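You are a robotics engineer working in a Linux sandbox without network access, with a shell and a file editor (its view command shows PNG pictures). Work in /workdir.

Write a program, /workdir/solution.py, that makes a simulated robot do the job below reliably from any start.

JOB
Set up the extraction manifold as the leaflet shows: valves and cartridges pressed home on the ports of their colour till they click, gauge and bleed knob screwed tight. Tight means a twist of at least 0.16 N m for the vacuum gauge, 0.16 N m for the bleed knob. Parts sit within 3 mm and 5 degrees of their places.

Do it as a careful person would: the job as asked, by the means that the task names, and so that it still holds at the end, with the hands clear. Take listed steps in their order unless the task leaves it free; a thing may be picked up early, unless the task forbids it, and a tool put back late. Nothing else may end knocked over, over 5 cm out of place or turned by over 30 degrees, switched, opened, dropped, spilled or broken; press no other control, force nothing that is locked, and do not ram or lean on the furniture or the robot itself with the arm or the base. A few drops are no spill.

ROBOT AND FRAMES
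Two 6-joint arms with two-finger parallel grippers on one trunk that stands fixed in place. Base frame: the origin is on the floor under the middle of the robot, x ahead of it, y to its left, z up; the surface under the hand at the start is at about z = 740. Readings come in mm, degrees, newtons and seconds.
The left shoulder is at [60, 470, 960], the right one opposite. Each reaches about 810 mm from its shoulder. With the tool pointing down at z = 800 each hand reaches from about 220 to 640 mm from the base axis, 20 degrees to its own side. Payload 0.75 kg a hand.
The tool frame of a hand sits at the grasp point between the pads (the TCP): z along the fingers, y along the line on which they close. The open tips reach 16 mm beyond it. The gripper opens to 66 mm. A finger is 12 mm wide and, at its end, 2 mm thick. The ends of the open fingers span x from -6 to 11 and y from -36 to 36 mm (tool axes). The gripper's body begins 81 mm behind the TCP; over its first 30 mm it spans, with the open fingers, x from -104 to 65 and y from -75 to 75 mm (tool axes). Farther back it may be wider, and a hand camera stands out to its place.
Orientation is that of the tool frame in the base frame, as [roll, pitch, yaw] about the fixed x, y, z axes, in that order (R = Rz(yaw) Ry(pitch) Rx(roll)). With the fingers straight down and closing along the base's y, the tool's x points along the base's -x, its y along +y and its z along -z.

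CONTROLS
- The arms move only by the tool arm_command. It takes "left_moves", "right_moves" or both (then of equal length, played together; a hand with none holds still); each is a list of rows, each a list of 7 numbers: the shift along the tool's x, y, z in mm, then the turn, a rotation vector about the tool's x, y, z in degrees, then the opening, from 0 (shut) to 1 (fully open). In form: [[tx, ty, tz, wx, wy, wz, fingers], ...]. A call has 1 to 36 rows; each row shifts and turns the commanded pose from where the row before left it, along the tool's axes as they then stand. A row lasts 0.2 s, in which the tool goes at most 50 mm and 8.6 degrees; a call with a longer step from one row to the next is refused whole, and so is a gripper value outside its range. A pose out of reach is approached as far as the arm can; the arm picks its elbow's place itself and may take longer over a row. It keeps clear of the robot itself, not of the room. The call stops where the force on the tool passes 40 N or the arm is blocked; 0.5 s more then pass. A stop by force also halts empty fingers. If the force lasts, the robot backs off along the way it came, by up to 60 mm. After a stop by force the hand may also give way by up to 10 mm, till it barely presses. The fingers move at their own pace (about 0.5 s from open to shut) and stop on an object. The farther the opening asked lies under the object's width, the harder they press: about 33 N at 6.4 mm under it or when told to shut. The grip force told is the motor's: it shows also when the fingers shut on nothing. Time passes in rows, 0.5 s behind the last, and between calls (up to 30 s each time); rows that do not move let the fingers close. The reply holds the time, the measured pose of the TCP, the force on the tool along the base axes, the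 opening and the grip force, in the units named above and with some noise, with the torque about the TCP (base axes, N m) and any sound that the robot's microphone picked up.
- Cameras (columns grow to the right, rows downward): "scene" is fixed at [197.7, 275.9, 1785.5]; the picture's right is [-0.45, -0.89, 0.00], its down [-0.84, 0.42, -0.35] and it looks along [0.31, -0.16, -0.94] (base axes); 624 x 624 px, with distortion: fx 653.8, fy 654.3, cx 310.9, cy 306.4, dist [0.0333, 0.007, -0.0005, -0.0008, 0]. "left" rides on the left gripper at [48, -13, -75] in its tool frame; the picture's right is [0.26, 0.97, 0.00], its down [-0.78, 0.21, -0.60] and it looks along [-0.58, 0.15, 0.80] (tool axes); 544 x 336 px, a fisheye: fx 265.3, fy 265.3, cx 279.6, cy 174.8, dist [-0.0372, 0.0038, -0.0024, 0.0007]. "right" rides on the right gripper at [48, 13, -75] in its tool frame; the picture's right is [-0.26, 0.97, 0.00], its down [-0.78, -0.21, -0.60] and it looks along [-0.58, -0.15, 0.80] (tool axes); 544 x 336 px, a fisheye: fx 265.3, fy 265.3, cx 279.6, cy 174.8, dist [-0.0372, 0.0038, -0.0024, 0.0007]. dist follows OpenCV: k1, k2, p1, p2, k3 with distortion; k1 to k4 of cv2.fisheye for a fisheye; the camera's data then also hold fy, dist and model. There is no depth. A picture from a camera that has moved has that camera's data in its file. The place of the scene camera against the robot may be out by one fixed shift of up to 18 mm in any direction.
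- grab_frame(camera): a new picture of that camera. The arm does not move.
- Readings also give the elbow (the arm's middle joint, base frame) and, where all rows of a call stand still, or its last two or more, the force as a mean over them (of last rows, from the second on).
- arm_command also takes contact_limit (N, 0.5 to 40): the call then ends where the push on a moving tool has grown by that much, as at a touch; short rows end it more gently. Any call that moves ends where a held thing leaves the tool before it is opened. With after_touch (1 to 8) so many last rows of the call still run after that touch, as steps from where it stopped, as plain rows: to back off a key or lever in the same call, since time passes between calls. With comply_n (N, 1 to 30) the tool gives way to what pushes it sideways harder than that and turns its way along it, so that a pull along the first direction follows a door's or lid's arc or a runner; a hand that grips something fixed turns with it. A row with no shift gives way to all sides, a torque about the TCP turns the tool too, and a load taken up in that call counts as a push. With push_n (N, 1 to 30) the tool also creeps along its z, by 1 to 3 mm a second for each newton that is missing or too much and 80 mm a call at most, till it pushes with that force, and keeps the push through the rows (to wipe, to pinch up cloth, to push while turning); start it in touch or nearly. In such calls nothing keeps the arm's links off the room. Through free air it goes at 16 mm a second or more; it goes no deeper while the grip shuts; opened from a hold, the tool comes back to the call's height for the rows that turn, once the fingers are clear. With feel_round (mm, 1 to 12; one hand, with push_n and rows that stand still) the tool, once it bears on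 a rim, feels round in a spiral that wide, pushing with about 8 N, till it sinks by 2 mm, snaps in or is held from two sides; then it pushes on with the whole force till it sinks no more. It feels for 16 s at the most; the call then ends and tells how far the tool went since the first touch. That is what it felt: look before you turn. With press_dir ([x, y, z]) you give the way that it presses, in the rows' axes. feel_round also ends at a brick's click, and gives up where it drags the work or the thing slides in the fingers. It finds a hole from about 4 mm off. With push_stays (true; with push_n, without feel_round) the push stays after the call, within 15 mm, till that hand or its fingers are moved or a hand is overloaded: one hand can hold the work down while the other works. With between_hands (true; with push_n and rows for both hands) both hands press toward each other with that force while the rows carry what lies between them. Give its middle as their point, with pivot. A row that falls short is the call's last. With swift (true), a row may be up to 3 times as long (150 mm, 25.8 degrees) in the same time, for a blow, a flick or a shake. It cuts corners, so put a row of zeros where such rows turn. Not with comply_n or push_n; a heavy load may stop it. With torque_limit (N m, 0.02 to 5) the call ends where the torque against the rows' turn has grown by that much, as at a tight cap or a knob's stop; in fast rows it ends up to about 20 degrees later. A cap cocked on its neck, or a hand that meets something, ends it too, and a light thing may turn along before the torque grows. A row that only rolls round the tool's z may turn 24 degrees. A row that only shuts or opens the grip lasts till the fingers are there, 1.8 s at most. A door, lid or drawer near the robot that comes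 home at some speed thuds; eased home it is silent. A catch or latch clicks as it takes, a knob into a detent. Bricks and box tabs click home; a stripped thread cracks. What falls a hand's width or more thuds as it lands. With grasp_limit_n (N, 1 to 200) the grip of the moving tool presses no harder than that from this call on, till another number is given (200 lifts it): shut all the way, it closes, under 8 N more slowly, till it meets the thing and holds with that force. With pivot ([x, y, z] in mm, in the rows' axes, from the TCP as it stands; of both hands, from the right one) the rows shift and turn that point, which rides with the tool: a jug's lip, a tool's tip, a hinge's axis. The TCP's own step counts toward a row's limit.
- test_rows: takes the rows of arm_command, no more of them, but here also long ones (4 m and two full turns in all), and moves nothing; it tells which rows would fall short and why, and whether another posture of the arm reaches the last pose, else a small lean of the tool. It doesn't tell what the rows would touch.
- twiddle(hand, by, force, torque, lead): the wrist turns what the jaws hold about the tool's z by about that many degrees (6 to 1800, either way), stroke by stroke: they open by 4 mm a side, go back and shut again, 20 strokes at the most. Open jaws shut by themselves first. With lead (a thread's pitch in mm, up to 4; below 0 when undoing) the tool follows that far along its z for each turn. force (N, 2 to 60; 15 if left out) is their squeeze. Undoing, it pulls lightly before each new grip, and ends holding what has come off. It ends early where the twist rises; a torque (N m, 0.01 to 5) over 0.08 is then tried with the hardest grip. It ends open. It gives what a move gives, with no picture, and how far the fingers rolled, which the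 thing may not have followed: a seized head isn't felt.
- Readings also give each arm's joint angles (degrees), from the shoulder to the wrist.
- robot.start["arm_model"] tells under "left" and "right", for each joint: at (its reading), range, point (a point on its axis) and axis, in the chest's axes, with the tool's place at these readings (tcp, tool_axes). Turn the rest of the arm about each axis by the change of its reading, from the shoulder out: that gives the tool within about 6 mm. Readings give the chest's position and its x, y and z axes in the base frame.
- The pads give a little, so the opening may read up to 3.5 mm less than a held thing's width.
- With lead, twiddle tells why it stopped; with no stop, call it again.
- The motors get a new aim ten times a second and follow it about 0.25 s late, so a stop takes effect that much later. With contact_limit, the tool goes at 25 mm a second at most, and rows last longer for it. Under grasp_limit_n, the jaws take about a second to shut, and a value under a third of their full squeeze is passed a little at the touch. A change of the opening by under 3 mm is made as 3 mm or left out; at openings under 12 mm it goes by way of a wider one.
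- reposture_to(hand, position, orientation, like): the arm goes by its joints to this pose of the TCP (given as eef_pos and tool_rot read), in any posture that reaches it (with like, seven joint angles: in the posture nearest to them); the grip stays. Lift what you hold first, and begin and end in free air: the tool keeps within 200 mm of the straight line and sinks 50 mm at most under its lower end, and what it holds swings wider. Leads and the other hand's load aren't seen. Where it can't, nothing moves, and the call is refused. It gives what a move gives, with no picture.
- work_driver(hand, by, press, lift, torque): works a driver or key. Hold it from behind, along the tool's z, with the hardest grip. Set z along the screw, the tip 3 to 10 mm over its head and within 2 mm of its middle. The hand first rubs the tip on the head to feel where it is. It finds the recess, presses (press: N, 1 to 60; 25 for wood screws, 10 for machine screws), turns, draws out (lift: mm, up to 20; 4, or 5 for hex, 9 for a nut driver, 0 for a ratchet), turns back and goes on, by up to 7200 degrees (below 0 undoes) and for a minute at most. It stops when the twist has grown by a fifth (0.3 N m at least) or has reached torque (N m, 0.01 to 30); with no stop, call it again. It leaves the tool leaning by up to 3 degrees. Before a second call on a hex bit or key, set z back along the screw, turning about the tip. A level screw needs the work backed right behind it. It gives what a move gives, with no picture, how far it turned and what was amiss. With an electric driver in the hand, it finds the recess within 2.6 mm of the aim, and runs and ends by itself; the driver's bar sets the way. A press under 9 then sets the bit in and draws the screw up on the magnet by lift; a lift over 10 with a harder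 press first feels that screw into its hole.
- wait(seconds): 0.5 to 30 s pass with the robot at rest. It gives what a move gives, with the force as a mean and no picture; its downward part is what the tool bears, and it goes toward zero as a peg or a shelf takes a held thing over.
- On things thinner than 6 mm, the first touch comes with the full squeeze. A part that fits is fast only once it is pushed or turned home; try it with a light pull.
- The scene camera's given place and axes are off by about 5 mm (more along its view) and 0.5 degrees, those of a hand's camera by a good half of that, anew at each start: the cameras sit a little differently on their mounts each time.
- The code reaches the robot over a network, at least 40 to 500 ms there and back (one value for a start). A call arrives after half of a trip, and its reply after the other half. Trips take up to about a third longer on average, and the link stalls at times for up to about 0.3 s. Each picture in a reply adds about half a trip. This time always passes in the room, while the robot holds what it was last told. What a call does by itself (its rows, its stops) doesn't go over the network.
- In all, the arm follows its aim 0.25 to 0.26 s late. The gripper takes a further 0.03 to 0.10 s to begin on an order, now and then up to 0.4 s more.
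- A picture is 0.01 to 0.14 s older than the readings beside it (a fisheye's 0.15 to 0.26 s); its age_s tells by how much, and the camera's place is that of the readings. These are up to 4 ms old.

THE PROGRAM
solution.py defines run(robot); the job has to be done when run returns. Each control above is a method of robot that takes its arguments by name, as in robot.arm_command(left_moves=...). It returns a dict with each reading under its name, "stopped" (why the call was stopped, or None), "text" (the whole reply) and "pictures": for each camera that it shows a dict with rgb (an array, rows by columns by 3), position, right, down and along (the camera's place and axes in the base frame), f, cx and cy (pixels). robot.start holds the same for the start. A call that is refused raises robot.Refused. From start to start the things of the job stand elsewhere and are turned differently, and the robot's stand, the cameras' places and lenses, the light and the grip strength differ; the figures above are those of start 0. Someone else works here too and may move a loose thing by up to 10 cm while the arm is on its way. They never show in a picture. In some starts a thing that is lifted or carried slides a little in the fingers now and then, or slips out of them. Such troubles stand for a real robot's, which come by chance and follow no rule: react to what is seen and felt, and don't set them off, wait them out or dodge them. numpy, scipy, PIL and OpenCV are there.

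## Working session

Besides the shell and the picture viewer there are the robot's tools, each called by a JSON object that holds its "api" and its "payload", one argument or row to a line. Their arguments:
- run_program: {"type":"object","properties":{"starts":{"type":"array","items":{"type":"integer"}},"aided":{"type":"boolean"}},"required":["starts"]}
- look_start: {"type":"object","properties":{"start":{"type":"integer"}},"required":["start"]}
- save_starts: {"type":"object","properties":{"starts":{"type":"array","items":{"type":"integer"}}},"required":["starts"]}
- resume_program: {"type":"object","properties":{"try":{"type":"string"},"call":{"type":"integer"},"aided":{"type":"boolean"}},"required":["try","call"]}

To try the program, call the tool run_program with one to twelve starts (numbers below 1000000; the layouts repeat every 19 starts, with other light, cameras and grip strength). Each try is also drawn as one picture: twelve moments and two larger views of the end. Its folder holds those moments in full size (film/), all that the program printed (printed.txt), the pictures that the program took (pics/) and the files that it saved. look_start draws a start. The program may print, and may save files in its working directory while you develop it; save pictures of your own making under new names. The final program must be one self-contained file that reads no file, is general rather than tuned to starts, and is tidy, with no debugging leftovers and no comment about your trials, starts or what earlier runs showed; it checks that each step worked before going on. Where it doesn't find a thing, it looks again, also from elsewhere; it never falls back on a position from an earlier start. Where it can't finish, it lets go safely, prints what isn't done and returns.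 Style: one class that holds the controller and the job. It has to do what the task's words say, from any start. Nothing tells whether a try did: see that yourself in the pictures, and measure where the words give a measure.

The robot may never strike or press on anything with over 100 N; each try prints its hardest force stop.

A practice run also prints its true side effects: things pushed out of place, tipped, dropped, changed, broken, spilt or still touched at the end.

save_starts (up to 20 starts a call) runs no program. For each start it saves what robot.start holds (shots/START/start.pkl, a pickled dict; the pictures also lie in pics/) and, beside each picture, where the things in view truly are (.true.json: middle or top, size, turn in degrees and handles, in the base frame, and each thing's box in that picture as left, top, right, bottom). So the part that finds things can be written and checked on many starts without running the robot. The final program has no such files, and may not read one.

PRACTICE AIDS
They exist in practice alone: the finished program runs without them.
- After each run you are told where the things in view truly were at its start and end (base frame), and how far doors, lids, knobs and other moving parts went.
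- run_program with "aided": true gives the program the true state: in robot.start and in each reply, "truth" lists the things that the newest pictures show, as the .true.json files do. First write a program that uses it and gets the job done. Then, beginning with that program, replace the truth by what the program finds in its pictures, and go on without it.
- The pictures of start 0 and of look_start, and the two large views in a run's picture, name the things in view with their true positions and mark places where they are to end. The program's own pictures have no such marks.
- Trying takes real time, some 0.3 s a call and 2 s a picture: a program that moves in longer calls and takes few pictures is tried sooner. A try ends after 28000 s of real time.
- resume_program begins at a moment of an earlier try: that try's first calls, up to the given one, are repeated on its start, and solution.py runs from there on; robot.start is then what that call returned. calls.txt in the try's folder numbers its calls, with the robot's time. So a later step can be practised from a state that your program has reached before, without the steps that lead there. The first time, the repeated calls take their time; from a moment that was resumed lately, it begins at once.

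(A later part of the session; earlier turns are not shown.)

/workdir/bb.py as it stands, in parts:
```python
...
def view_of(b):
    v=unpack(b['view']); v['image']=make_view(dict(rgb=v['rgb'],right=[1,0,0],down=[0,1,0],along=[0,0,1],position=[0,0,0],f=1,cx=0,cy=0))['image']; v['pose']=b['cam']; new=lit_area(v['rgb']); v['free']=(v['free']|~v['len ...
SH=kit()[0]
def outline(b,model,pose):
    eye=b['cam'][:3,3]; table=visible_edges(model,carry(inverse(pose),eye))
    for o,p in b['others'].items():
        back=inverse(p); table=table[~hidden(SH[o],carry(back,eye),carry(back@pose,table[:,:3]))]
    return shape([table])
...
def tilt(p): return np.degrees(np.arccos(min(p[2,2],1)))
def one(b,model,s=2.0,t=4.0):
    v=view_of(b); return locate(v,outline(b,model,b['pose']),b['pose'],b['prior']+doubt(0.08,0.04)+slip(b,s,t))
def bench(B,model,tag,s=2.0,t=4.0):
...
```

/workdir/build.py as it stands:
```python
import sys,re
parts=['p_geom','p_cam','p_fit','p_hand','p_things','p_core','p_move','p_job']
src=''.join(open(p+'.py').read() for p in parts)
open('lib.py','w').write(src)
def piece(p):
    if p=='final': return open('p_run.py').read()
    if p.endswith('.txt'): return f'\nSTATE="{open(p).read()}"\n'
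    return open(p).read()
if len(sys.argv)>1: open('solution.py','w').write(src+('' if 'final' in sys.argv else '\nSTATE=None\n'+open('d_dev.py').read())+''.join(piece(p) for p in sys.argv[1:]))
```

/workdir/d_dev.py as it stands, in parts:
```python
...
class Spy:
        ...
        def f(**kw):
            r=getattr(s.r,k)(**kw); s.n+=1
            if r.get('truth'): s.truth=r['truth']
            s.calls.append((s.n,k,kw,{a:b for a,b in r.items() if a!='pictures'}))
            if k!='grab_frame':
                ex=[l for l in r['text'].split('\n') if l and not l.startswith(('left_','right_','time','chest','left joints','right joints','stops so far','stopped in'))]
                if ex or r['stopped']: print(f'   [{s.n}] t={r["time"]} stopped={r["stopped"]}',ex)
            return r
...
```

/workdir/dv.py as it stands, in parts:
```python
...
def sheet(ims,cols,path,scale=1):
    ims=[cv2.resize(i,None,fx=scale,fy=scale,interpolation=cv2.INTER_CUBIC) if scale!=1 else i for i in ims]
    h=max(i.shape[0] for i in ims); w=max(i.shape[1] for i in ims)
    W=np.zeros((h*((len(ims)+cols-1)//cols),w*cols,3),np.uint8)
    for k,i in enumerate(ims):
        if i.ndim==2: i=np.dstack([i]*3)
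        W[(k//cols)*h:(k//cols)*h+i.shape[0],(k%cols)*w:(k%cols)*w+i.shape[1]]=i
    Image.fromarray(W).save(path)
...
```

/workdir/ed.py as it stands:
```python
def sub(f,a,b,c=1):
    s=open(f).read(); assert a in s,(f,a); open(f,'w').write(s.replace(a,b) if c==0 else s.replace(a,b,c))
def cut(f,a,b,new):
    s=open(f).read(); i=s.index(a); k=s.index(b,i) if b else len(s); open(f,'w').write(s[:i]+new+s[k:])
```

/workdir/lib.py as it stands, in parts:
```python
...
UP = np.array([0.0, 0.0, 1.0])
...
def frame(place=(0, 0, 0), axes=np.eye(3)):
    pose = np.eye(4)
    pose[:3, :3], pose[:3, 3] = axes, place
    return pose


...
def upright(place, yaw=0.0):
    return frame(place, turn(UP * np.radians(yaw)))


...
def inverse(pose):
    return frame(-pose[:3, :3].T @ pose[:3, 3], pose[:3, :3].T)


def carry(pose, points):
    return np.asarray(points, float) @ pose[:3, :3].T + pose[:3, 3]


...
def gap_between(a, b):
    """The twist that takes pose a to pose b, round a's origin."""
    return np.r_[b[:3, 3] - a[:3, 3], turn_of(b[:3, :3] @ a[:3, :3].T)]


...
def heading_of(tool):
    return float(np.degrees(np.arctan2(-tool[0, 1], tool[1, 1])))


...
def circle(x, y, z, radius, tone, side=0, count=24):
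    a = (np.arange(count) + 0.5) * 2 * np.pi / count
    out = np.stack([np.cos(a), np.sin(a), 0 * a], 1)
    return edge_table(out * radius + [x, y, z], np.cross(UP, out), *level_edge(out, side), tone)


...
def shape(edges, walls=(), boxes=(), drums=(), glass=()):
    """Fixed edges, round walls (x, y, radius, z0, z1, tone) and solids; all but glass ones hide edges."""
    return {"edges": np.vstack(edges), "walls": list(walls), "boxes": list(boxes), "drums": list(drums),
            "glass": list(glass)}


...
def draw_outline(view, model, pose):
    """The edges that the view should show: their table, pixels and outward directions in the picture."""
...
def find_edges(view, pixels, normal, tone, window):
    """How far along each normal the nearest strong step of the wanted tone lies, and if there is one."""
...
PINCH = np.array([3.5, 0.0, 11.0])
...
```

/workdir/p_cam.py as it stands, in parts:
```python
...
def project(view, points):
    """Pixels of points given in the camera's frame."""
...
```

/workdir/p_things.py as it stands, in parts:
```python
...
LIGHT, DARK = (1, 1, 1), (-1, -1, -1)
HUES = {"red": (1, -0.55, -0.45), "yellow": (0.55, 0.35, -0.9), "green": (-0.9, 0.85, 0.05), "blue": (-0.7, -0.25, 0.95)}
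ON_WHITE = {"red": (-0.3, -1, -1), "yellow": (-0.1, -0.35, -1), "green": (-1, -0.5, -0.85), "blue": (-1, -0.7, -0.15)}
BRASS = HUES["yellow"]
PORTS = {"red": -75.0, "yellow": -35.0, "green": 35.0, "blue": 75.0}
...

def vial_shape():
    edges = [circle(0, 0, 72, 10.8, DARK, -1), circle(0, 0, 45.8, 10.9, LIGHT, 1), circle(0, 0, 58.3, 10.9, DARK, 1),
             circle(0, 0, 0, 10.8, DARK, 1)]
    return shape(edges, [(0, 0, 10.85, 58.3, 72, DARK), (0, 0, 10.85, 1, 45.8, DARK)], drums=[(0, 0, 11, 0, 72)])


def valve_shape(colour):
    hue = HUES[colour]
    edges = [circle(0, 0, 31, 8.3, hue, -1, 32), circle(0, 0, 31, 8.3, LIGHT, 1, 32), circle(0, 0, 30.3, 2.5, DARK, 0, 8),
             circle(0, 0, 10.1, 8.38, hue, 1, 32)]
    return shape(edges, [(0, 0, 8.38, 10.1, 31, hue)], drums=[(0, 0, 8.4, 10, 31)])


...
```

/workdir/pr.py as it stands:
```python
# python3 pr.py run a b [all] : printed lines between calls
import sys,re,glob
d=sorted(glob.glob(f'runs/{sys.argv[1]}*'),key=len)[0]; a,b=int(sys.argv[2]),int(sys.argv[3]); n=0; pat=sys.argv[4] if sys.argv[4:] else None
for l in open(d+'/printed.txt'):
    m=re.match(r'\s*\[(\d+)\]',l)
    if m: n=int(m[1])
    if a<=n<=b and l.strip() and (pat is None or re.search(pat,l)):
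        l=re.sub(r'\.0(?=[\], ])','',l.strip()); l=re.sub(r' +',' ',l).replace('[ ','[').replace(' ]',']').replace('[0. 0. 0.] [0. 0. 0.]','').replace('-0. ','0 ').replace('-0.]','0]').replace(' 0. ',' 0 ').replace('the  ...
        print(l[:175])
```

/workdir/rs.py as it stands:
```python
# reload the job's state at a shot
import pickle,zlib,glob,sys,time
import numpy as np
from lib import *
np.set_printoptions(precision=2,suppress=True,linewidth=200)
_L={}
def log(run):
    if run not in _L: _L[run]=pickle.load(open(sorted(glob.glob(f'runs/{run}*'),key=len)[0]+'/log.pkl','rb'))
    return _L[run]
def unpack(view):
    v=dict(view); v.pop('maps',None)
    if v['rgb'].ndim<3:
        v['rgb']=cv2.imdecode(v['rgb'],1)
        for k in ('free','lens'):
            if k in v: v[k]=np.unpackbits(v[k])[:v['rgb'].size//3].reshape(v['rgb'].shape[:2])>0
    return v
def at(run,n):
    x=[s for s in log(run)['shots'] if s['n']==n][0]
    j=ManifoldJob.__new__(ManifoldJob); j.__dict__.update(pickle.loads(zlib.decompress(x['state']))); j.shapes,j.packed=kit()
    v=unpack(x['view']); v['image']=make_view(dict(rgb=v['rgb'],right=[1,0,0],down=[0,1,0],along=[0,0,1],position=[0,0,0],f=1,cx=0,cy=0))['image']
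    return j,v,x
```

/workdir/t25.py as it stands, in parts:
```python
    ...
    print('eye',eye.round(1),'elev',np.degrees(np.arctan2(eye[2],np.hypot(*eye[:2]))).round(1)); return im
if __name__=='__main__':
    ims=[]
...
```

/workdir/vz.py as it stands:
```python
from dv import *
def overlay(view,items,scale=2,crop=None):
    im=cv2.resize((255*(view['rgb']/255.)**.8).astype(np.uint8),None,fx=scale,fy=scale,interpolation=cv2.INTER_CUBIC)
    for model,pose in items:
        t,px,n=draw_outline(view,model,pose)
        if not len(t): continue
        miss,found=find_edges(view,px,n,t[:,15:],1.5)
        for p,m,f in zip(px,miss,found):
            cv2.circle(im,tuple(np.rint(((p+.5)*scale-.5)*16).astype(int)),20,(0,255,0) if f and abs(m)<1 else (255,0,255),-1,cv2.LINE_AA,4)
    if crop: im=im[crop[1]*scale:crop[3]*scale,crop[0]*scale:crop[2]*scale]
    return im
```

View /workdir/v/a.png

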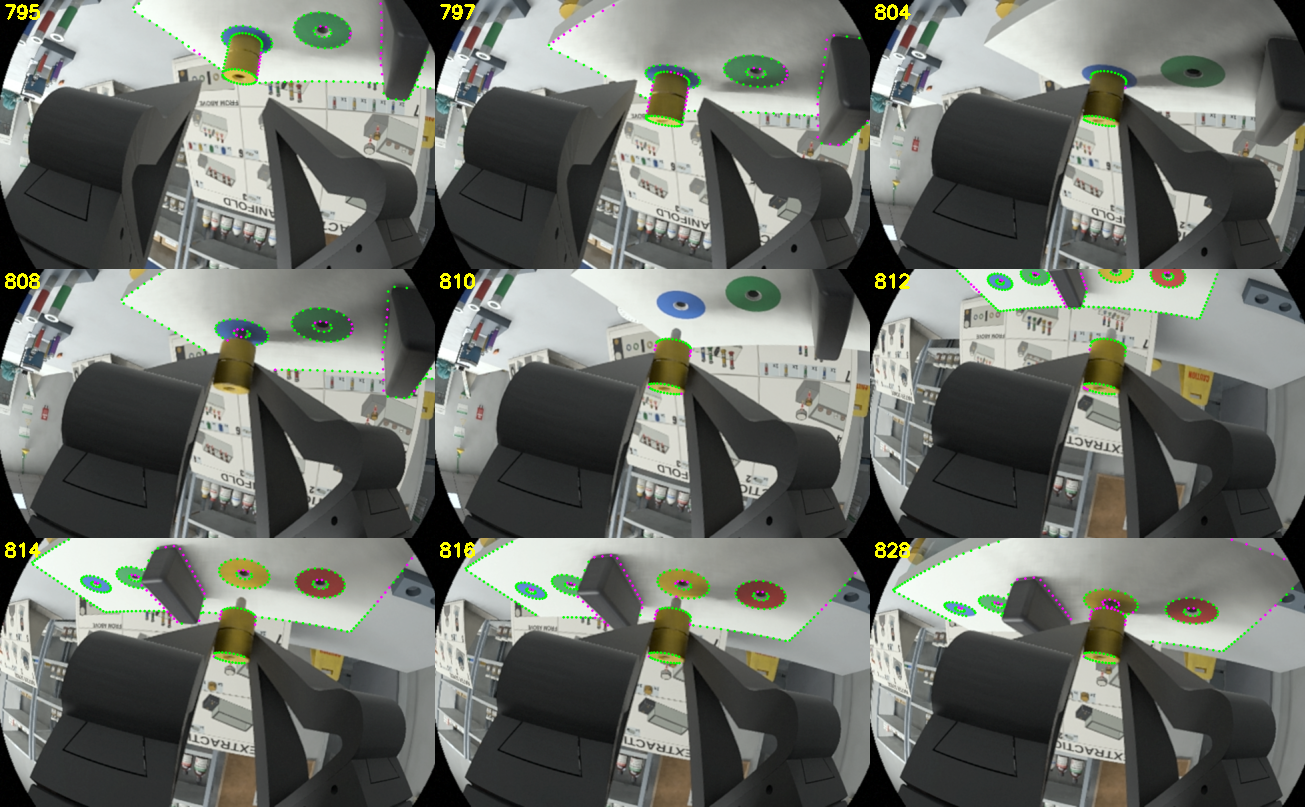

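```bash
cd /workdir && python3 - <<'E'
from rs import *
for run,a,b in (('035_start10',770,850),('035_start7',440,497)):
    L=log(run); last=None
    for n,k,kw,r in L['calls']:
        if a<=n<=b:
            T=[(t['name'][:5],t['centre'],t['foot_top_z'],t['tilt'],t['yaw']) for t in r.get('truth') or [] if ('manifold lid' in t['name'] or 'flow valve' in t['name'] and t['centre'][2]>830)]
            if T and T!=last and k!='grab_frame': print(n,T,r.get('left_contact_force'),'snap' in r['text']); last=T
E
```

```text
771 [('manif', [550.0, 79.0, 858.0], [838.0, 878.0], 0, -83.0), ('flow ', [558.0, 5.0, 876.0], [861.0, 892.0], 1, -62.0)] [0.2, 1.3, 0.5] False
773 [('manif', [550.0, 79.0, 858.0], [838.0, 878.0], 0, -83.0), ('flow ', [558.0, 4.0, 872.0], [857.0, 888.0], 1, -62.0)] [-0.7, 0.6, 0.4] False
774 [('manif', [550.0, 79.0, 858.0], [838.0, 878.0], 0, -83.0), ('flow ', [559.0, 3.0, 872.0], [857.0, 888.0], 1, -62.0)] [-0.4, -0.7, 0.4] False
775 [('manif', [550.0, 79.0, 858.0], [838.0, 878.0], 0, -83.0), ('flow ', [559.0, 4.0, 872.0], [857.0, 888.0], 1, -61.0)] [-0.8, 0.7, 0.3] False
776 [('manif', [550.0, 79.0, 858.0], [838.0, 878.0], 0, -83.0), ('flow ', [559.0, 3.0, 872.0], [856.0, 887.0], 1, -62.0)] [-0.5, -0.7, 0.4] False
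777 [('manif', [550.0, 79.0, 858.0], [838.0, 878.0], 0, -83.0), ('flow ', [558.0, 6.0, 872.0], [856.0, 888.0], 1, -61.0)] [-0.5, -0.5, -0.2] False
778 [('manif', [550.0, 79.0, 858.0], [838.0, 878.0], 0, -83.0), ('flow ', [558.0, 3.0, 871.0], [855.0, 887.0], 1, -61.0)] [0.2, 0.0, 0.3] False
779 [('manif', [550.0, 79.0, 858.0], [838.0, 878.0], 0, -83.0), ('flow ', [559.0, 4.0, 871.0], [856.0, 887.0], 1, -61.0)] [-0.3, -0.6, -1.0] False
780 [('manif', [550.0, 79.0, 858.0], [838.0, 878.0], 0, -83.0), ('flow ', [559.0, 4.0, 866.0], [850.0, 882.0], 1, -61.0)] [0.1, -1.0, -0.6] False
783 [('manif', [550.0, 79.0, 858.0], [838.0, 878.0], 0, -83.0), ('flow ', [559.0, 4.0, 862.0], [847.0, 878.0], 0, -61.0)] [-0.8, 0.6, -0.1] False
803 [('manif', [550.0, 79.0, 858.0], [838.0, 878.0], 0, -83.0), ('flow ', [559.0, 4.0, 863.0], [847.0, 878.0], 0, -61.0)] [-0.2, -0.8, 0.6] False
805 [('manif', [549.0, 80.0, 858.0], [838.0, 878.0], 0, -83.0), ('flow ', [558.0, 6.0, 866.0], [850.0, 881.0], 0, -61.0)] [2.9, -2.4, -2.3] False
806 [('manif', [549.0, 80.0, 858.0], [838.0, 878.0], 0, -83.0), ('flow ', [558.0, 6.0, 865.0], [849.0, 880.0], 1, -61.0)] [5.8, -4.8, -2.2] False
807 [('manif', [549.0, 80.0, 858.0], [838.0, 878.0], 0, -83.0), ('flow ', [558.0, 6.0, 870.0], [854.0, 885.0], 1, -61.0)] [1.5, -1.3, -1.9] False
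809 [('manif', [549.0, 80.0, 858.0], [838.0, 878.0], 0, -83.0), ('flow ', [556.0, 8.0, 889.0], [873.0, 905.0], 1, -61.0)] [0.0, -0.6, -0.9] False
811 [('manif', [549.0, 80.0, 858.0], [838.0, 878.0], 0, -83.0), ('flow ', [518.0, 122.0, 942.0], [926.0, 957.0], 0, -36.0)] [0.9, -2.7, -0.4] False
813 [('manif', [549.0, 80.0, 858.0], [838.0, 878.0], 0, -83.0), ('flow ', [546.0, 116.0, 887.0], [871.0, 902.0], 0, -36.0)] [-0.3, 0.4, 0.3] False
815 [('manif', [549.0, 80.0, 858.0], [838.0, 878.0], 0, -83.0), ('flow ', [545.0, 113.0, 880.0], [864.0, 895.0], 0, -36.0)] [2.6, -2.1, -1.3] False
817 [('manif', [549.0, 80.0, 858.0], [838.0, 878.0], 0, -83.0), ('flow ', [546.0, 115.0, 877.0], [862.0, 893.0], 1, -36.0)] [0.2, -1.8, 3.0] False
818 [('manif', [549.0, 80.0, 858.0], [838.0, 878.0], 0, -83.0), ('flow ', [544.0, 116.0, 874.0], [858.0, 890.0], 1, -36.0)] [0.0, -1.2, 1.3] False
819 [('manif', [549.0, 80.0, 858.0], [838.0, 878.0], 0, -83.0), ('flow ', [543.0, 116.0, 873.0], [858.0, 889.0], 1, -36.0)] [-2.8, 1.7, 1.5] False
820 [('manif', [549.0, 80.0, 858.0], [838.0, 878.0], 0, -83.0), ('flow ', [544.0, 116.0, 874.0], [858.0, 889.0], 1, -36.0)] [-0.8, 0.3, 2.5] False
821 [('manif', [549.0, 80.0, 858.0], [838.0, 878.0], 0, -83.0), ('flow ', [544.0, 116.0, 873.0], [858.0, 889.0], 1, -36.0)] [-0.9, 0.5, 2.3] False
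822 [('manif', [549.0, 80.0, 858.0], [838.0, 878.0], 0, -83.0), ('flow ', [544.0, 116.0, 872.0], [856.0, 888.0], 1, -36.0)] [-0.5, 1.1, 2.8] False
823 [('manif', [549.0, 80.0, 858.0], [838.0, 878.0], 0, -83.0), ('flow ', [544.0, 115.0, 872.0], [857.0, 888.0], 0, -36.0)] [0.0, -1.3, 3.2] False
824 [('manif', [549.0, 80.0, 858.0], [838.0, 878.0], 0, -83.0), ('flow ', [544.0, 115.0, 870.0], [855.0, 886.0], 1, -36.0)] [4.5, -2.6, 4.0] False
825 [('manif', [549.0, 80.0, 858.0], [838.0, 878.0], 0, -83.0), ('flow ', [544.0, 115.0, 870.0], [854.0, 886.0], 1, -37.0)] [3.8, -4.1, 7.4] False
826 [('manif', [549.0, 80.0, 858.0], [838.0, 878.0], 0, -83.0), ('flow ', [544.0, 115.0, 870.0], [854.0, 885.0], 1, -37.0)] [3.2, -2.8, 8.1] False
827 [('manif', [549.0, 80.0, 858.0], [838.0, 878.0], 0, -83.0), ('flow ', [544.0, 115.0, 869.0], [853.0, 885.0], 2, -37.0)] [3.5, -4.1, 10.6] False
829 [('manif', [549.0, 80.0, 858.0], [838.0, 878.0], 0, -83.0), ('flow ', [544.0, 115.0, 869.0], [853.0, 885.0], 3, -38.0)] [5.1, -6.6, 14.1] False
830 [('manif', [549.0, 80.0, 858.0], [838.0, 878.0], 0, -83.0), ('flow ', [543.0, 115.0, 867.0], [851.0, 884.0], 4, -38.0)] [5.4, -4.7, 14.9] False
831 [('manif', [549.0, 80.0, 858.0], [838.0, 878.0], 0, -83.0), ('flow ', [543.0, 115.0, 867.0], [851.0, 883.0], 4, -38.0)] [2.8, -0.9, 17.2] False
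833 [('manif', [549.0, 80.0, 858.0], [838.0, 878.0], 0, -83.0), ('flow ', [543.0, 115.0, 867.0], [850.0, 883.0], 5, -38.0)] [5.4, -5.2, 23.3] False
834 [('manif', [549.0, 80.0, 858.0], [838.0, 878.0], 0, -83.0), ('flow ', [543.0, 115.0, 866.0], [850.0, 883.0], 5, -38.0)] [5.3, -6.2, 26.4] False
835 [('manif', [549.0, 80.0, 858.0], [838.0, 878.0], 0, -83.0), ('flow ', [543.0, 115.0, 866.0], [849.0, 883.0], 7, -39.0)] [1.0, -0.4, 27.4] False
836 [('manif', [549.0, 80.0, 858.0], [838.0, 878.0], 0, -83.0), ('flow ', [542.0, 115.0, 866.0], [849.0, 883.0], 8, -39.0)] [2.1, -1.9, 29.3] False
837 [('manif', [549.0, 80.0, 858.0], [838.0, 878.0], 0, -83.0), ('flow ', [542.0, 115.0, 865.0], [848.0, 882.0], 9, -39.0)] [1.6, -3.3, 32.2] False
838 [('manif', [549.0, 80.0, 858.0], [838.0, 878.0], 0, -83.0), ('flow ', [542.0, 115.0, 865.0], [848.0, 882.0], 9, -38.0)] [1.2, -1.0, 0.6] False
839 [('manif', [549.0, 80.0, 858.0], [838.0, 878.0], 0, -83.0), ('flow ', [543.0, 115.0, 865.0], [849.0, 882.0], 7, -38.0)] [0.5, -0.3, -1.3] False
440 [('manif', [535.0, 69.0, 858.0], [838.0, 878.0], 0, -90.0), ('flow ', [535.0, -5.0, 877.0], [861.0, 892.0], 1, -63.0)] [0.9, 0.6, -0.2] False
442 [('manif', [535.0, 69.0, 858.0], [838.0, 878.0], 0, -90.0), ('flow ', [536.0, -6.0, 871.0], [855.0, 887.0], 1, -63.0)] [-0.4, -0.6, -0.7] False
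443 [('manif', [535.0, 69.0, 858.0], [838.0, 878.0], 0, -90.0), ('flow ', [534.0, -5.0, 870.0], [855.0, 886.0], 1, -62.0)] [-0.4, 0.1, 0.1] False
444 [('manif', [535.0, 69.0, 858.0], [838.0, 878.0], 0, -90.0), ('flow ', [535.0, -5.0, 871.0], [855.0, 886.0], 1, -63.0)] [-1.1, 0.7, -0.3] False
445 [('manif', [535.0, 69.0, 858.0], [838.0, 878.0], 0, -90.0), ('flow ', [535.0, -6.0, 870.0], [854.0, 886.0], 1, -63.0)] [0.5, -0.4, -0.7] False
446 [('manif', [535.0, 69.0, 858.0], [838.0, 878.0], 0, -90.0), ('flow ', [535.0, -5.0, 870.0], [854.0, 886.0], 1, -63.0)] [-0.4, -0.5, -0.6] False
447 [('manif', [535.0, 69.0, 858.0], [838.0, 878.0], 0, -91.0), ('flow ', [534.0, -6.0, 869.0], [853.0, 884.0], 1, -63.0)] [-0.7, 0.0, 0.2] False
448 [('manif', [535.0, 69.0, 858.0], [838.0, 878.0], 0, -91.0), ('flow ', [534.0, -6.0, 864.0], [848.0, 880.0], 1, -63.0)] [0.1, 0.2, -0.1] False
450 [('manif', [535.0, 69.0, 858.0], [838.0, 878.0], 0, -91.0), ('flow ', [534.0, -5.0, 865.0], [849.0, 881.0], 1, -63.0)] [-0.3, 0.7, 0.1] False
451 [('manif', [535.0, 69.0, 858.0], [838.0, 878.0], 0, -91.0), ('flow ', [534.0, -6.0, 862.0], [847.0, 878.0], 0, -62.0)] [-0.5, 0.0, 0.5] False
467 [('manif', [534.0, 69.0, 858.0], [838.0, 878.0], 0, -90.0), ('flow ', [534.0, -6.0, 863.0], [847.0, 878.0], 0, -61.0)] [1.0, -0.6, 0.1] False
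469 [('manif', [534.0, 69.0, 858.0], [838.0, 878.0], 0, -90.0), ('flow ', [534.0, -6.0, 868.0], [853.0, 884.0], 0, -61.0)] [5.5, -4.8, -1.1] False
471 [('manif', [534.0, 70.0, 858.0], [838.0, 878.0], 0, -90.0), ('flow ', [533.0, -4.0, 885.0], [869.0, 900.0], 1, -61.0)] [0.5, 0.6, -2.3] False
473 [('manif', [534.0, 70.0, 858.0], [838.0, 878.0], 0, -90.0), ('flow ', [516.0, 114.0, 943.0], [927.0, 958.0], 1, -41.0)] [0.9, 1.2, -2.1] False
475 [('manif', [534.0, 70.0, 858.0], [838.0, 878.0], 0, -90.0), ('flow ', [535.0, 106.0, 889.0], [873.0, 904.0], 1, -41.0)] [-1.4, 1.0, 0.8] False
477 [('manif', [534.0, 70.0, 858.0], [838.0, 878.0], 0, -90.0), ('flow ', [533.0, 104.0, 878.0], [862.0, 894.0], 1, -41.0)] [-3.1, 1.6, -0.9] False
479 [('manif', [534.0, 70.0, 858.0], [838.0, 878.0], 0, -90.0), ('flow ', [536.0, 106.0, 877.0], [861.0, 893.0], 0, -41.0)] [-1.3, 0.6, 2.1] False
480 [('manif', [534.0, 70.0, 858.0], [838.0, 878.0], 0, -90.0), ('flow ', [534.0, 105.0, 875.0], [860.0, 891.0], 1, -41.0)] [-4.7, 5.5, 1.1] False
481 [('manif', [534.0, 70.0, 858.0], [838.0, 878.0], 0, -90.0), ('flow ', [534.0, 105.0, 873.0], [858.0, 889.0], 1, -41.0)] [-2.7, 2.4, 1.7] False
482 [('manif', [534.0, 70.0, 858.0], [838.0, 878.0], 0, -90.0), ('flow ', [534.0, 105.0, 871.0], [856.0, 887.0], 1, -41.0)] [-2.1, 1.8, 3.6] False
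483 [('manif', [534.0, 70.0, 858.0], [838.0, 878.0], 0, -90.0), ('flow ', [535.0, 105.0, 871.0], [855.0, 886.0], 0, -41.0)] [-3.1, 3.1, 4.0] False
484 [('manif', [535.0, 69.0, 858.0], [838.0, 878.0], 0, -90.0), ('flow ', [535.0, 105.0, 870.0], [855.0, 886.0], 1, -41.0)] [-0.8, 0.5, 5.6] False
485 [('manif', [535.0, 70.0, 858.0], [838.0, 878.0], 0, -90.0), ('flow ', [535.0, 105.0, 869.0], [854.0, 885.0], 1, -41.0)] [1.0, -1.5, 5.5] False
487 [('manif', [535.0, 70.0, 858.0], [838.0, 878.0], 0, -90.0), ('flow ', [535.0, 105.0, 868.0], [852.0, 883.0], 1, -41.0)] [3.7, -3.3, 13.6] False
488 [('manif', [535.0, 70.0, 858.0], [838.0, 878.0], 0, -90.0), ('flow ', [535.0, 105.0, 867.0], [852.0, 883.0], 1, -41.0)] [3.7, -4.2, 16.0] False
489 [('manif', [535.0, 70.0, 858.0], [838.0, 878.0], 0, -90.0), ('flow ', [535.0, 105.0, 867.0], [851.0, 883.0], 1, -41.0)] [2.0, -0.9, 16.9] False
490 [('manif', [535.0, 70.0, 858.0], [838.0, 878.0], 0, -90.0), ('flow ', [535.0, 105.0, 867.0], [851.0, 882.0], 1, -41.0)] [4.0, -3.4, 19.9] False
491 [('manif', [534.0, 70.0, 858.0], [838.0, 878.0], 0, -90.0), ('flow ', [534.0, 106.0, 863.0], [847.0, 878.0], 1, -41.0)] [1.5, -0.7, 18.6] True
492 [('manif', [534.0, 71.0, 858.0], [838.0, 878.0], 0, -90.0), ('flow ', [534.0, 106.0, 863.0], [847.0, 878.0], 1, -40.0)] [-0.5, 1.4, -2.6] False
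```

```bash
cd /workdir && cat > t50.py <<'E'
# python3 t50.py run a b name hand : true pose of a thing near the lid with force
from rs import *
run,a,b,name,hand=sys.argv[1],int(sys.argv[2]),int(sys.argv[3]),sys.argv[4],sys.argv[5]
L=log(run); P=None
for n,k,kw,r in L['calls']:
    if a<=n<=b and k!='grab_frame':
        T=[t for t in r.get('truth') or [] if name in t['name'] and t['centre'][2]>830]
        p=frame(r[hand+'_eef_pos'],Rotation.from_euler('xyz',r[hand+'_tool_rot'],degrees=True).as_matrix()); q=carry(p,PINCH)
        if T:
            t=min(T,key=lambda t:np.linalg.norm((q-t['centre'])[:2])); print(n,t['centre'],t['foot_top_z'][0],'tilt',t['tilt'],'pinch',q.round(1),'rot',r[hand+'_tool_rot'],'F',r[hand+'_contact_force'],r[hand+'_finger_gap'],'SNAP' if 'snap' in r['text'] else '')
E
python3 t50.py 035_start10 823 838 valve left; python3 pr.py 035_start10 840 890 "valve|push|Trouble|FAIL|stop|plan" | cut -c1-150;  python3 t50.py 035_start10 880 900 valve left
```

```text
823 [544.0, 115.0, 872.0] 857.0 tilt 0 pinch [543.2 110.3 880. ] rot [176.2, 46.8, 161.3] F [0.0, -1.3, 3.2] 16.0 
824 [544.0, 115.0, 870.0] 855.0 tilt 1 pinch [542.6 110.3 878.3] rot [175.9, 46.8, 160.6] F [4.5, -2.6, 4.0] 16.0 
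825 [544.0, 115.0, 870.0] 854.0 tilt 1 pinch [542.6 110.1 878. ] rot [175.4, 47.0, 159.9] F [3.8, -4.1, 7.4] 16.0 
826 [544.0, 115.0, 870.0] 854.0 tilt 1 pinch [542.8 110.1 877.6] rot [175.2, 47.1, 159.6] F [3.2, -2.8, 8.1] 16.0 
827 [544.0, 115.0, 869.0] 853.0 tilt 2 pinch [542.6 109.9 876.9] rot [174.5, 47.3, 158.6] F [3.5, -4.1, 10.6] 16.0 
829 [544.0, 115.0, 869.0] 853.0 tilt 3 pinch [542.5 109.7 876.5] rot [173.8, 47.8, 157.7] F [5.1, -6.6, 14.1] 16.0 
830 [543.0, 115.0, 867.0] 851.0 tilt 4 pinch [541.8 109.7 875.1] rot [173.4, 47.7, 156.9] F [5.4, -4.7, 14.9] 16.0 
831 [543.0, 115.0, 867.0] 851.0 tilt 4 pinch [541.8 109.8 874.8] rot [173.6, 47.7, 157.2] F [2.8, -0.9, 17.2] 16.0 
832 [543.0, 115.0, 867.0] 851.0 tilt 4 pinch [541.8 109.9 874.6] rot [173.8, 47.8, 157.4] F [4.2, -3.3, 19.7] 16.0 
833 [543.0, 115.0, 867.0] 850.0 tilt 5 pinch [541.5 110.  874.4] rot [173.9, 47.8, 157.6] F [5.4, -5.2, 23.3] 16.0 
834 [543.0, 115.0, 866.0] 850.0 tilt 5 pinch [541.4 110.  874. ] rot [173.8, 47.9, 157.5] F [5.3, -6.2, 26.4] 16.0 
835 [543.0, 115.0, 866.0] 849.0 tilt 7 pinch [540.9 110.2 873.3] rot [173.4, 47.7, 157.1] F [1.0, -0.4, 27.4] 16.0 
836 [542.0, 115.0, 866.0] 849.0 tilt 8 pinch [540.5 110.4 872.7] rot [173.5, 47.7, 157.2] F [2.1, -1.9, 29.3] 16.0 
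837 [542.0, 115.0, 865.0] 848.0 tilt 9 pinch [540.3 110.5 872.1] rot [173.4, 47.6, 157.1] F [1.6, -3.3, 32.2] 16.0 
838 [542.0, 115.0, 865.0] 848.0 tilt 9 pinch [540.  110.2 872.2] rot [173.4, 47.8, 157.1] F [1.2, -1.0, 0.6] 16.0 
[843] left yellow valve: ok 0.61/46/s0 0.61/46/s0 [0. 0 0.] [-0.2 -0.2 0]
[845] left yellow valve: ok 0.64/47/s0 0.64/47/s0 [0.2 -0.1 0.1] [-0.3 -0.5 0]
[847] left yellow valve: FAIL 0.58/42/s0 0.56/41/s0  true [543, 115, 865] yaw -38 tilt 7 z [849, 882] e-t [-5.1 -0.8 0.2]
[849] left yellow valve: ok 0.64/47/s0 0.66/48/s0 [0.2 -0.2 0] [-0.3 -0.5 0]
[855] left yellow valve: FAIL 0.59/24/s2 0.70/28/s1  true [543, 115, 866] yaw -38 tilt 6 z [849, 882] e-t [-5.6 -0.2 -1.]
[859] left yellow valve: FAIL 0.57/23/s1 0.51/20/s0  true [541, 116, 892] yaw -39 tilt 7 z [875, 908] e-t [-5. 0.4 -0.9]
[861] left yellow valve: FAIL 0.45/18/s1 0.50/19/s2  true [539, 122, 938] yaw -33 tilt 5 z [922, 954] e-t [-5.1 -0.1 -0.5]
[863] left yellow valve: FAIL 0.45/18/s1 0.44/17/s0  true [545, 115, 889] yaw -33 tilt 6 z [872, 905] e-t [-5.3 -0.4 -0.4]
[865] left yellow valve: FAIL 0.45/18/s1 0.46/18/s0  true [546, 114, 881] yaw -33 tilt 6 z [865, 898] e-t [-5.5 -0.1 -0.2]
[877] left yellow valve: ok 0.49/19/s1 0.62/24/s1 [1.4 -0.8 0.6] [-2.2 -2.4 -0.4] true [546, 114, 871] yaw -33 tilt 5 z [855, 888] e-t [-4.8 -0.2 0.2]
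[879] left yellow valve: FAIL 0.51/20/s0 0.51/20/s0  true [543, 115, 878] yaw -33 tilt 2 z [862, 894] e-t [-4.6 -0.3 0.1]
[889] left yellow valve: FAIL 0.46/18/s0 0.55/22/s0  true [545, 115, 869] yaw -35 tilt 6 z [853, 885] e-t [-5.1 0.2 -0.1]
push 11 [5.8, -4.2, 15.6] [-1.6 -1.6 -3.8]
push 14 [-0.5, 1, 18.9] [-1.5 -1.3 -4.7]
push 17 [7.6, -5.2, 24.1] [-1.5 -1.2 -5.1]
push 20 [-1.7, 1.6, 22.2] [-1.5 -1.2 -5.1]
push 23 [4.3, -2.9, 26.2] [-1.5 -1.2 -5.5]
push 26 [9.5, -6.5, 32.1] [-1.5 -1.2 -5.8]
push 29 [-3.5, 2.1, 27.2] [-1.8 -1.4 -6.3]
push 32 [-0.9, -0.2, 31] [-1.7 -1.6 -7.1]
push 35 [5.7, -3.9, 33] [-2. -1.6 -7.9]
Trouble: the yellow valve did not click.
plan yellow valve {'at': 24, 'width': 16.8, 'weight': 0, 'lean': 20, 'spare': 16, 'hover': 12, 'entry': 2.8, 'push': 9, 'from': -5.1, 'to': -35, 'scor
880 [545.0, 114.0, 878.0] 862.0 tilt 3 pinch [543.3 114.  883.5] rot [179.5, 15.0, 143.5] F [-5.1, 4.1, 1.3] 15.6 
881 [544.0, 115.0, 876.0] 860.0 tilt 2 pinch [542.4 114.8 881.4] rot [179.5, 14.5, 143.6] F [-7.3, 5.3, -1.0] 15.6 
882 [544.0, 115.0, 875.0] 859.0 tilt 2 pinch [542.4 114.7 881.2] rot [179.5, 14.5, 143.5] F [2.9, -2.0, 3.2] 15.6 
883 [543.0, 116.0, 875.0] 859.0 tilt 2 pinch [541.7 115.3 881.3] rot [179.4, 14.2, 143.4] F [-7.7, 5.3, -0.2] 15.6 
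884 [544.0, 115.0, 871.0] 855.0 tilt 6 pinch [542.3 115.4 876.9] rot [179.3, 14.0, 143.4] F [-3.7, 2.4, 2.6] 15.6 
885 [544.0, 115.0, 870.0] 854.0 tilt 6 pinch [542.3 115.6 876.2] rot [179.4, 14.0, 143.8] F [-4.8, 4.1, 5.9] 15.6 
886 [545.0, 115.0, 870.0] 854.0 tilt 6 pinch [542.7 115.4 875.7] rot [179.4, 14.0, 143.4] F [-5.2, 4.2, 6.1] 15.6 
887 [545.0, 115.0, 870.0] 853.0 tilt 6 pinch [543.1 115.2 875.6] rot [179.4, 14.0, 143.3] F [-13.6, 11.0, 4.0] 15.6 
888 [545.0, 115.0, 869.0] 853.0 tilt 6 pinch [542.9 115.4 874.7] rot [179.4, 14.0, 143.4] F [0.0, 0.2, 8.8] 15.6 
890 [545.0, 115.0, 868.0] 852.0 tilt 6 pinch [542.7 115.3 873.7] rot [179.4, 14.0, 143.4] F [5.8, -4.2, 15.6] 15.6 
891 [545.0, 115.0, 867.0] 851.0 tilt 6 pinch [543.  115.3 872.8] rot [179.4, 14.1, 143.4] F [-0.5, 1.0, 18.9] 15.6 
892 [545.0, 115.0, 867.0] 850.0 tilt 6 pinch [543.1 115.3 872.4] rot [179.4, 14.2, 143.4] F [7.6, -5.2, 24.1] 15.6 
893 [545.0, 115.0, 867.0] 850.0 tilt 6 pinch [543.1 115.3 872.4] rot [179.4, 14.2, 143.4] F [-1.7, 1.6, 22.2] 15.6 
894 [545.0, 115.0, 867.0] 850.0 tilt 6 pinch [543.  115.3 872. ] rot [179.4, 14.2, 143.4] F [4.3, -2.9, 26.2] 15.6 
895 [545.0, 115.0, 866.0] 850.0 tilt 7 pinch [543.  115.3 871.7] rot [179.4, 14.2, 143.4] F [9.5, -6.5, 32.1] 15.6 
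896 [545.0, 115.0, 866.0] 850.0 tilt 7 pinch [542.8 115.6 871.2] rot [179.4, 14.2, 143.4] F [-3.5, 2.1, 27.2] 15.6 
897 [545.0, 115.0, 866.0] 850.0 tilt 8 pinch [542.7 115.4 870.4] rot [179.4, 14.1, 143.4] F [-0.9, -0.2, 31.0] 15.6 
898 [545.0, 115.0, 866.0] 849.0 tilt 8 pinch [542.6 115.7 869.6] rot [179.4, 14.1, 143.4] F [5.7, -3.9, 33.0] 15.6 
899 [545.0, 115.0, 866.0] 849.0 tilt 8 pinch [542.2 115.6 869.7] rot [179.5, 13.9, 143.4] F [-5.4, 2.1, -3.1] 15.6 
900 [545.0, 115.0, 866.0] 850.0 tilt 6 pinch [542.3 115.5 869.9] rot [179.5, 14.0, 143.4] F [-5.1, 3.4, -1.6] 32.6 
```

```bash
cd /workdir && cat > t51.py <<'E'
# stats of the presses
from rs import *
import rs
for d in sorted(glob.glob(f'runs/{sys.argv[1]}_start*')):
    run=d.split('/')[1]; C=[c for c in log(run)['calls'] if c[1]!='grab_frame']
    for i,(n,k,kw,r) in enumerate(C):
        if 'snap' in r['text']:
            hand='left' if 'left_moves' in kw else 'right'
            def P(r): return frame(r[hand+'_eef_pos'],Rotation.from_euler('xyz',r[hand+'_tool_rot'],degrees=True).as_matrix())
            i0=i-1
            while C[i0][3][hand+'_contact_force'][2]>3.5: i0-=1
            out=[]
            for m in (i0,i-2,i-1):
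                p=P(C[m][3]); q=carry(p,PINCH); T=[t for t in C[m][3]['truth'] if ('flow valve' in t['name'] or 'extraction cart' in t['name']) and t['centre'][2]>830]
                t=min(T,key=lambda t:np.linalg.norm(q-t['centre']-[0,0,0])); out.append(t['tilt'])
            p0,p=P(C[i0][3]),P(C[i-1][3]); H=upright((0,0,0),heading_of(p0))[:3,:3].T
            print(run[9:],n,hand[0],t['name'][:4],'lean %.0f'%np.degrees(np.arccos(-p0[2,2])),'hd %.0f'%heading_of(p0),'tilt',out,'drift',(H@(carry(p,PINCH)-carry(p0,PINCH))).round(1),'turn',(H@np.degrees(gap_between(p0,p)[3:])).round(1),'F',C[i-1][3][hand+'_contact_force'][2],'j5 %.0f'%r[hand+'_joint angles'][5])
    rs._L.clear()
E
python3 t51.py 035
```

```text
2 661 l flow lean 41 hd -16 tilt [1, 1, 1] drift [ 0.1  0.3 -4.2] turn [ 0.6  0.3 -0.9] F 15.7 j5 28
2 743 l flow lean 41 hd -11 tilt [1, 1, 1] drift [-0.1  0.1 -4.2] turn [ 0.2 -0.4 -0.4] F 15.2 j5 26
2 785 r flow lean 46 hd 39 tilt [3, 3, 3] drift [ 0.   0.2 -4.4] turn [-0.3  0.   0. ] F 26.3 j5 27
2 821 r flow lean 38 hd 44 tilt [1, 1, 1] drift [-0.3 -0.  -3.1] turn [-0.2  0.2 -0.1] F 17.2 j5 35
2 907 l extr lean 47 hd -56 tilt [0, 2, 2] drift [-0.7  0.7 -5.9] turn [-1.9 -0.6  1.6] F 23.8 j5 27
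2 991 l extr lean 46 hd -10 tilt [1, 2, 2] drift [ 1.1  0.6 -3.3] turn [ 0.2 -1.5  0.3] F 21.3 j5 27
2 1031 r extr lean 47 hd 44 tilt [0, 1, 1] drift [ 1.  -0.2 -5.2] turn [-0.7 -0.1  0.9] F 18.9 j5 27
2 1068 r extr lean 39 hd 44 tilt [1, 1, 1] drift [-0.5  0.1 -4.5] turn [-0.1  0.2 -0.3] F 17.0 j5 37
3 591 l flow lean 41 hd -46 tilt [2, 2, 2] drift [-0.5  0.4 -6.1] turn [-0.8 -0.   0.2] F 13.8 j5 24
3 681 l flow lean 41 hd -46 tilt [2, 4, 4] drift [ 0.2  2.1 -5.9] turn [-1.9 -1.4  0.2] F 25.9 j5 22
3 723 r flow lean 45 hd 46 tilt [1, 1, 1] drift [-0.2 -0.2 -3.9] turn [-0.  -0.1 -0.1] F 16.2 j5 28
3 759 r flow lean 36 hd 46 tilt [2, 2, 2] drift [ 0.   0.1 -4. ] turn [-0.1 -0.1  0.2] F 11.0 j5 39
3 846 l extr lean 43 hd -37 tilt [1, 2, 3] drift [-1.9 -1.  -6.1] turn [0.3 0.  0.1] F 20.4 j5 20
3 930 l extr lean 45 hd -13 tilt [1, 2, 2] drift [-0.7 -1.  -6.7] turn [ 1.2 -0.9 -0.3] F 25.1 j5 23
3 976 r extr lean 50 hd 46 tilt [1, 1, 1] drift [-0.6 -0.  -4.4] turn [ 0.2 -0.1  0. ] F 19.2 j5 22
3 1015 r extr lean 42 hd 46 tilt [1, 1, 1] drift [-0.2  0.2 -4.4] turn [ 0.2  0.1 -0. ] F 20.2 j5 32
6 511 l flow lean 44 hd -57 tilt [1, 1, 1] drift [ 0.4  0.4 -3.5] turn [-0.2 -0.4  0.4] F 8.4 j5 22
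6 588 l flow lean 43 hd -19 tilt [2, 2, 2] drift [-1.1 -0.8 -6.9] turn [ 1.1 -0.3 -0.7] F 14.9 j5 23
6 631 r flow lean 47 hd 42 tilt [0, 1, 1] drift [-0.8 -0.1 -3.8] turn [-0.4  0.3  0.4] F 11.9 j5 25
6 673 r flow lean 34 hd 47 tilt [1, 1, 1] drift [ 0.1 -0.3 -3.8] turn [-0.   0.1 -0.2] F 15.6 j5 41
6 755 l extr lean 45 hd -24 tilt [0, 2, 3] drift [-1.5  0.9 -5.3] turn [ 0.4 -0.4  0.2] F 21.6 j5 23
6 838 l extr lean 49 hd -20 tilt [1, 3, 3] drift [-1.1 -0.2 -4.3] turn [ 0.7 -1.  -0.4] F 21.0 j5 21
7 491 l flow lean 39 hd -23 tilt [1, 1, 1] drift [ 1.4  0.7 -7.1] turn [-0.1 -0.8  0.4] F 19.9 j5 23
7 581 l flow lean 42 hd -49 tilt [1, 2, 2] drift [-0.3  0.2 -5.3] turn [ 0.  -0.5  0.6] F 26.5 j5 23
7 626 r flow lean 45 hd 50 tilt [1, 0, 1] drift [ 0.  -0.  -4.2] turn [-0.2 -0.1 -0. ] F 25.7 j5 26
7 671 r flow lean 38 hd 44 tilt [1, 1, 1] drift [ 0.5  0.2 -4.1] turn [-0.1 -0.2 -0.2] F 28.3 j5 34
7 757 l extr lean 43 hd -18 tilt [1, 2, 2] drift [ 0.7 -0.5 -5.5] turn [ 0.9 -0.9 -0.1] F 20.7 j5 27
7 843 l extr lean 47 hd -54 tilt [1, 1, 1] drift [-0.7  1.9 -6.5] turn [-0.2 -0.2  0.8] F 23.5 j5 27
7 882 r extr lean 46 hd 44 tilt [1, 1, 1] drift [-0.1 -0.1 -3.7] turn [-0.1  0.2 -0.2] F 17.7 j5 29
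7 919 r extr lean 38 hd 44 tilt [1, 1, 1] drift [-0.3  0.1 -4.7] turn [-0.4 -0.1  0.1] F 19.2 j5 38
9 617 l flow lean 39 hd -22 tilt [1, 1, 2] drift [-0.6  0.2 -4.9] turn [ 0.6 -0.5 -0.3] F 18.3 j5 24
9 703 l flow lean 43 hd -12 tilt [1, 1, 1] drift [-0.5  0.4 -4.6] turn [ 0.1 -0.6 -0.1] F 20.9 j5 22
9 743 r flow lean 44 hd 44 tilt [3, 3, 3] drift [-0.2 -0.3 -3.6] turn [-0.1  0.2  0.2] F 16.7 j5 30
9 784 r flow lean 40 hd 43 tilt [1, 1, 1] drift [ 0.6 -0.1 -4.6] turn [ 0.2  0.5 -0.1] F 26.0 j5 32
9 868 l extr lean 43 hd -22 tilt [1, 2, 1] drift [-2.6  0.2 -7.3] turn [ 0.5  0.3 -0. ] F 15.0 j5 23
9 953 l extr lean 46 hd -12 tilt [1, 1, 1] drift [-0.9  0.5 -6.5] turn [ 0.7 -0.5  0.2] F 14.0 j5 23
9 992 r extr lean 45 hd 43 tilt [1, 1, 2] drift [-1.4  0.6 -6.2] turn [-0.1  0.4  0.5] F 18.5 j5 31
9 1030 r extr lean 37 hd 43 tilt [1, 1, 1] drift [-0.2  0.  -4.9] turn [-0.5  0.5 -0.1] F 14.6 j5 40
```

```bash
cd /workdir && python3 - <<'E'
from ed import *
cut('p_things.py','def vial_shape():','def valve_shape','''def vial_shape():
    edges = [circle(0, 0, 72, 10.7, AMBER, -1, 60), circle(0, 0, 72, 9.1, DARK, 1, 60), circle(0, 0, 58.3, 10.9, DARK, 1, 60),
             circle(0, 0, 45.8, 10.9, LIGHT, 1, 60), circle(0, 0, 0, 10.7, AMBER, 1)]
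    return shape(edges, [(0, 0, 10.8, 1, 45.8, AMBER)], drums=[(0, 0, 11, 0, 72)])


''')
sub('p_things.py','BRASS = HUES["yellow"]','BRASS, AMBER = HUES["yellow"], (0.6, -0.6, -1)')
E
python3 build.py; cat > t52.py <<'E'
from bb import *
for kind in sys.argv[1:]:
    B=pickle.load(open(f'B_{kind}.pkl','rb')); print(kind,len(B))
    for name in sorted({b['name'] for b in B}):
        b=[x for x in B if x['name']==name][::1 if len(B)<400 else 2]
        bench(b,SH[name],name)
E
time python3 t52.py valve cartridge gauge knob
```

```text
valve 226
blue valve n 30 share 0.78 | small tilts: |e|>1.5 0.10 >2.5 0.00 mean 0.20 
green valve n 30 share 0.77 | small tilts: |e|>1.5 0.30 >2.5 0.00 mean 0.13 
red valve n 65 share 0.81 | small tilts: |e|>1.5 0.11 >2.5 0.00 mean 0.14 
yellow valve n 101 share 0.79 | small tilts: |e|>1.5 0.13 >2.5 0.04 mean 0.10 | big (16): |e|>1.5 0.75 >2.5 0.62 mean -2.85
cartridge 178
blue cartridge n 24 share 0.89 | small tilts: |e|>1.5 0.04 >2.5 0.00 mean 0.41 
green cartridge n 24 share 0.86 | small tilts: |e|>1.5 0.04 >2.5 0.00 mean 0.15 
red cartridge n 65 share 0.94 | small tilts: |e|>1.5 0.05 >2.5 0.00 mean 0.01 
yellow cartridge n 65 share 0.94 | small tilts: |e|>1.5 0.00 >2.5 0.00 mean 0.24 
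gauge 56
gauge n 56 share 0.64 | small tilts: |e|>1.5 0.16 >2.5 0.02 mean 0.63 
knob 72
knob n 72 share 0.89 | small tilts: |e|>1.5 0.03 >2.5 0.00 mean 0.32 
real	0m33.511s
user	1m1.047s
sys	0m2.119s
```

```bash
cd /workdir && cat > t53.py <<'E'
from bb import *
exec(open('vz.py').read())
def pic(b,model,f,half=45,k=4):
    v=view_of(b); pose=f['pose'] if f else b['pose']; c=project(v,carry(inverse(b['cam'])@pose,UP*b['mid']))
    im=cv2.resize((255*(v['rgb']/255.)**.7).astype(np.uint8),None,fx=k,fy=k,interpolation=cv2.INTER_CUBIC)
    t,px,n=draw_outline(v,outline(b,model,b['pose']),pose); miss,found=find_edges(v,px,n,t[:,15:],1.5)
    for p,m,g in zip(px,miss,found): cv2.circle(im,tuple(np.rint(((p+.5)*k-.5)*16).astype(int)),20,(0,255,0) if g and abs(m)<1 else (255,0,255),-1,cv2.LINE_AA,4)
    u,w=np.clip(c.astype(int),half,[544-half,336-half]); im=np.ascontiguousarray(im[(w-half)*k:(w+half)*k,(u-half)*k:(u+half)*k])
    cv2.putText(im,f"{b['run'][9:]}:{b['n']} t{b['t']['tilt']} e{tilt(pose):.1f}",(4,18),0,.55,(255,255,0),2); return im
if __name__=='__main__':
    B=pickle.load(open('B_valve.pkl','rb'))
    S=[b for b in B if b['t']['tilt']>=4][::4]+[b for b in B if b['run']=='035_start7'][3::5]
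    for b in S: b['mid']=18
    sheet([pic(b,SH[b['name']],one(b,SH[b['name']])) for b in S[:12]],4,'v/a.png')
E
python3 t53.py
```

```text
(no output)
```

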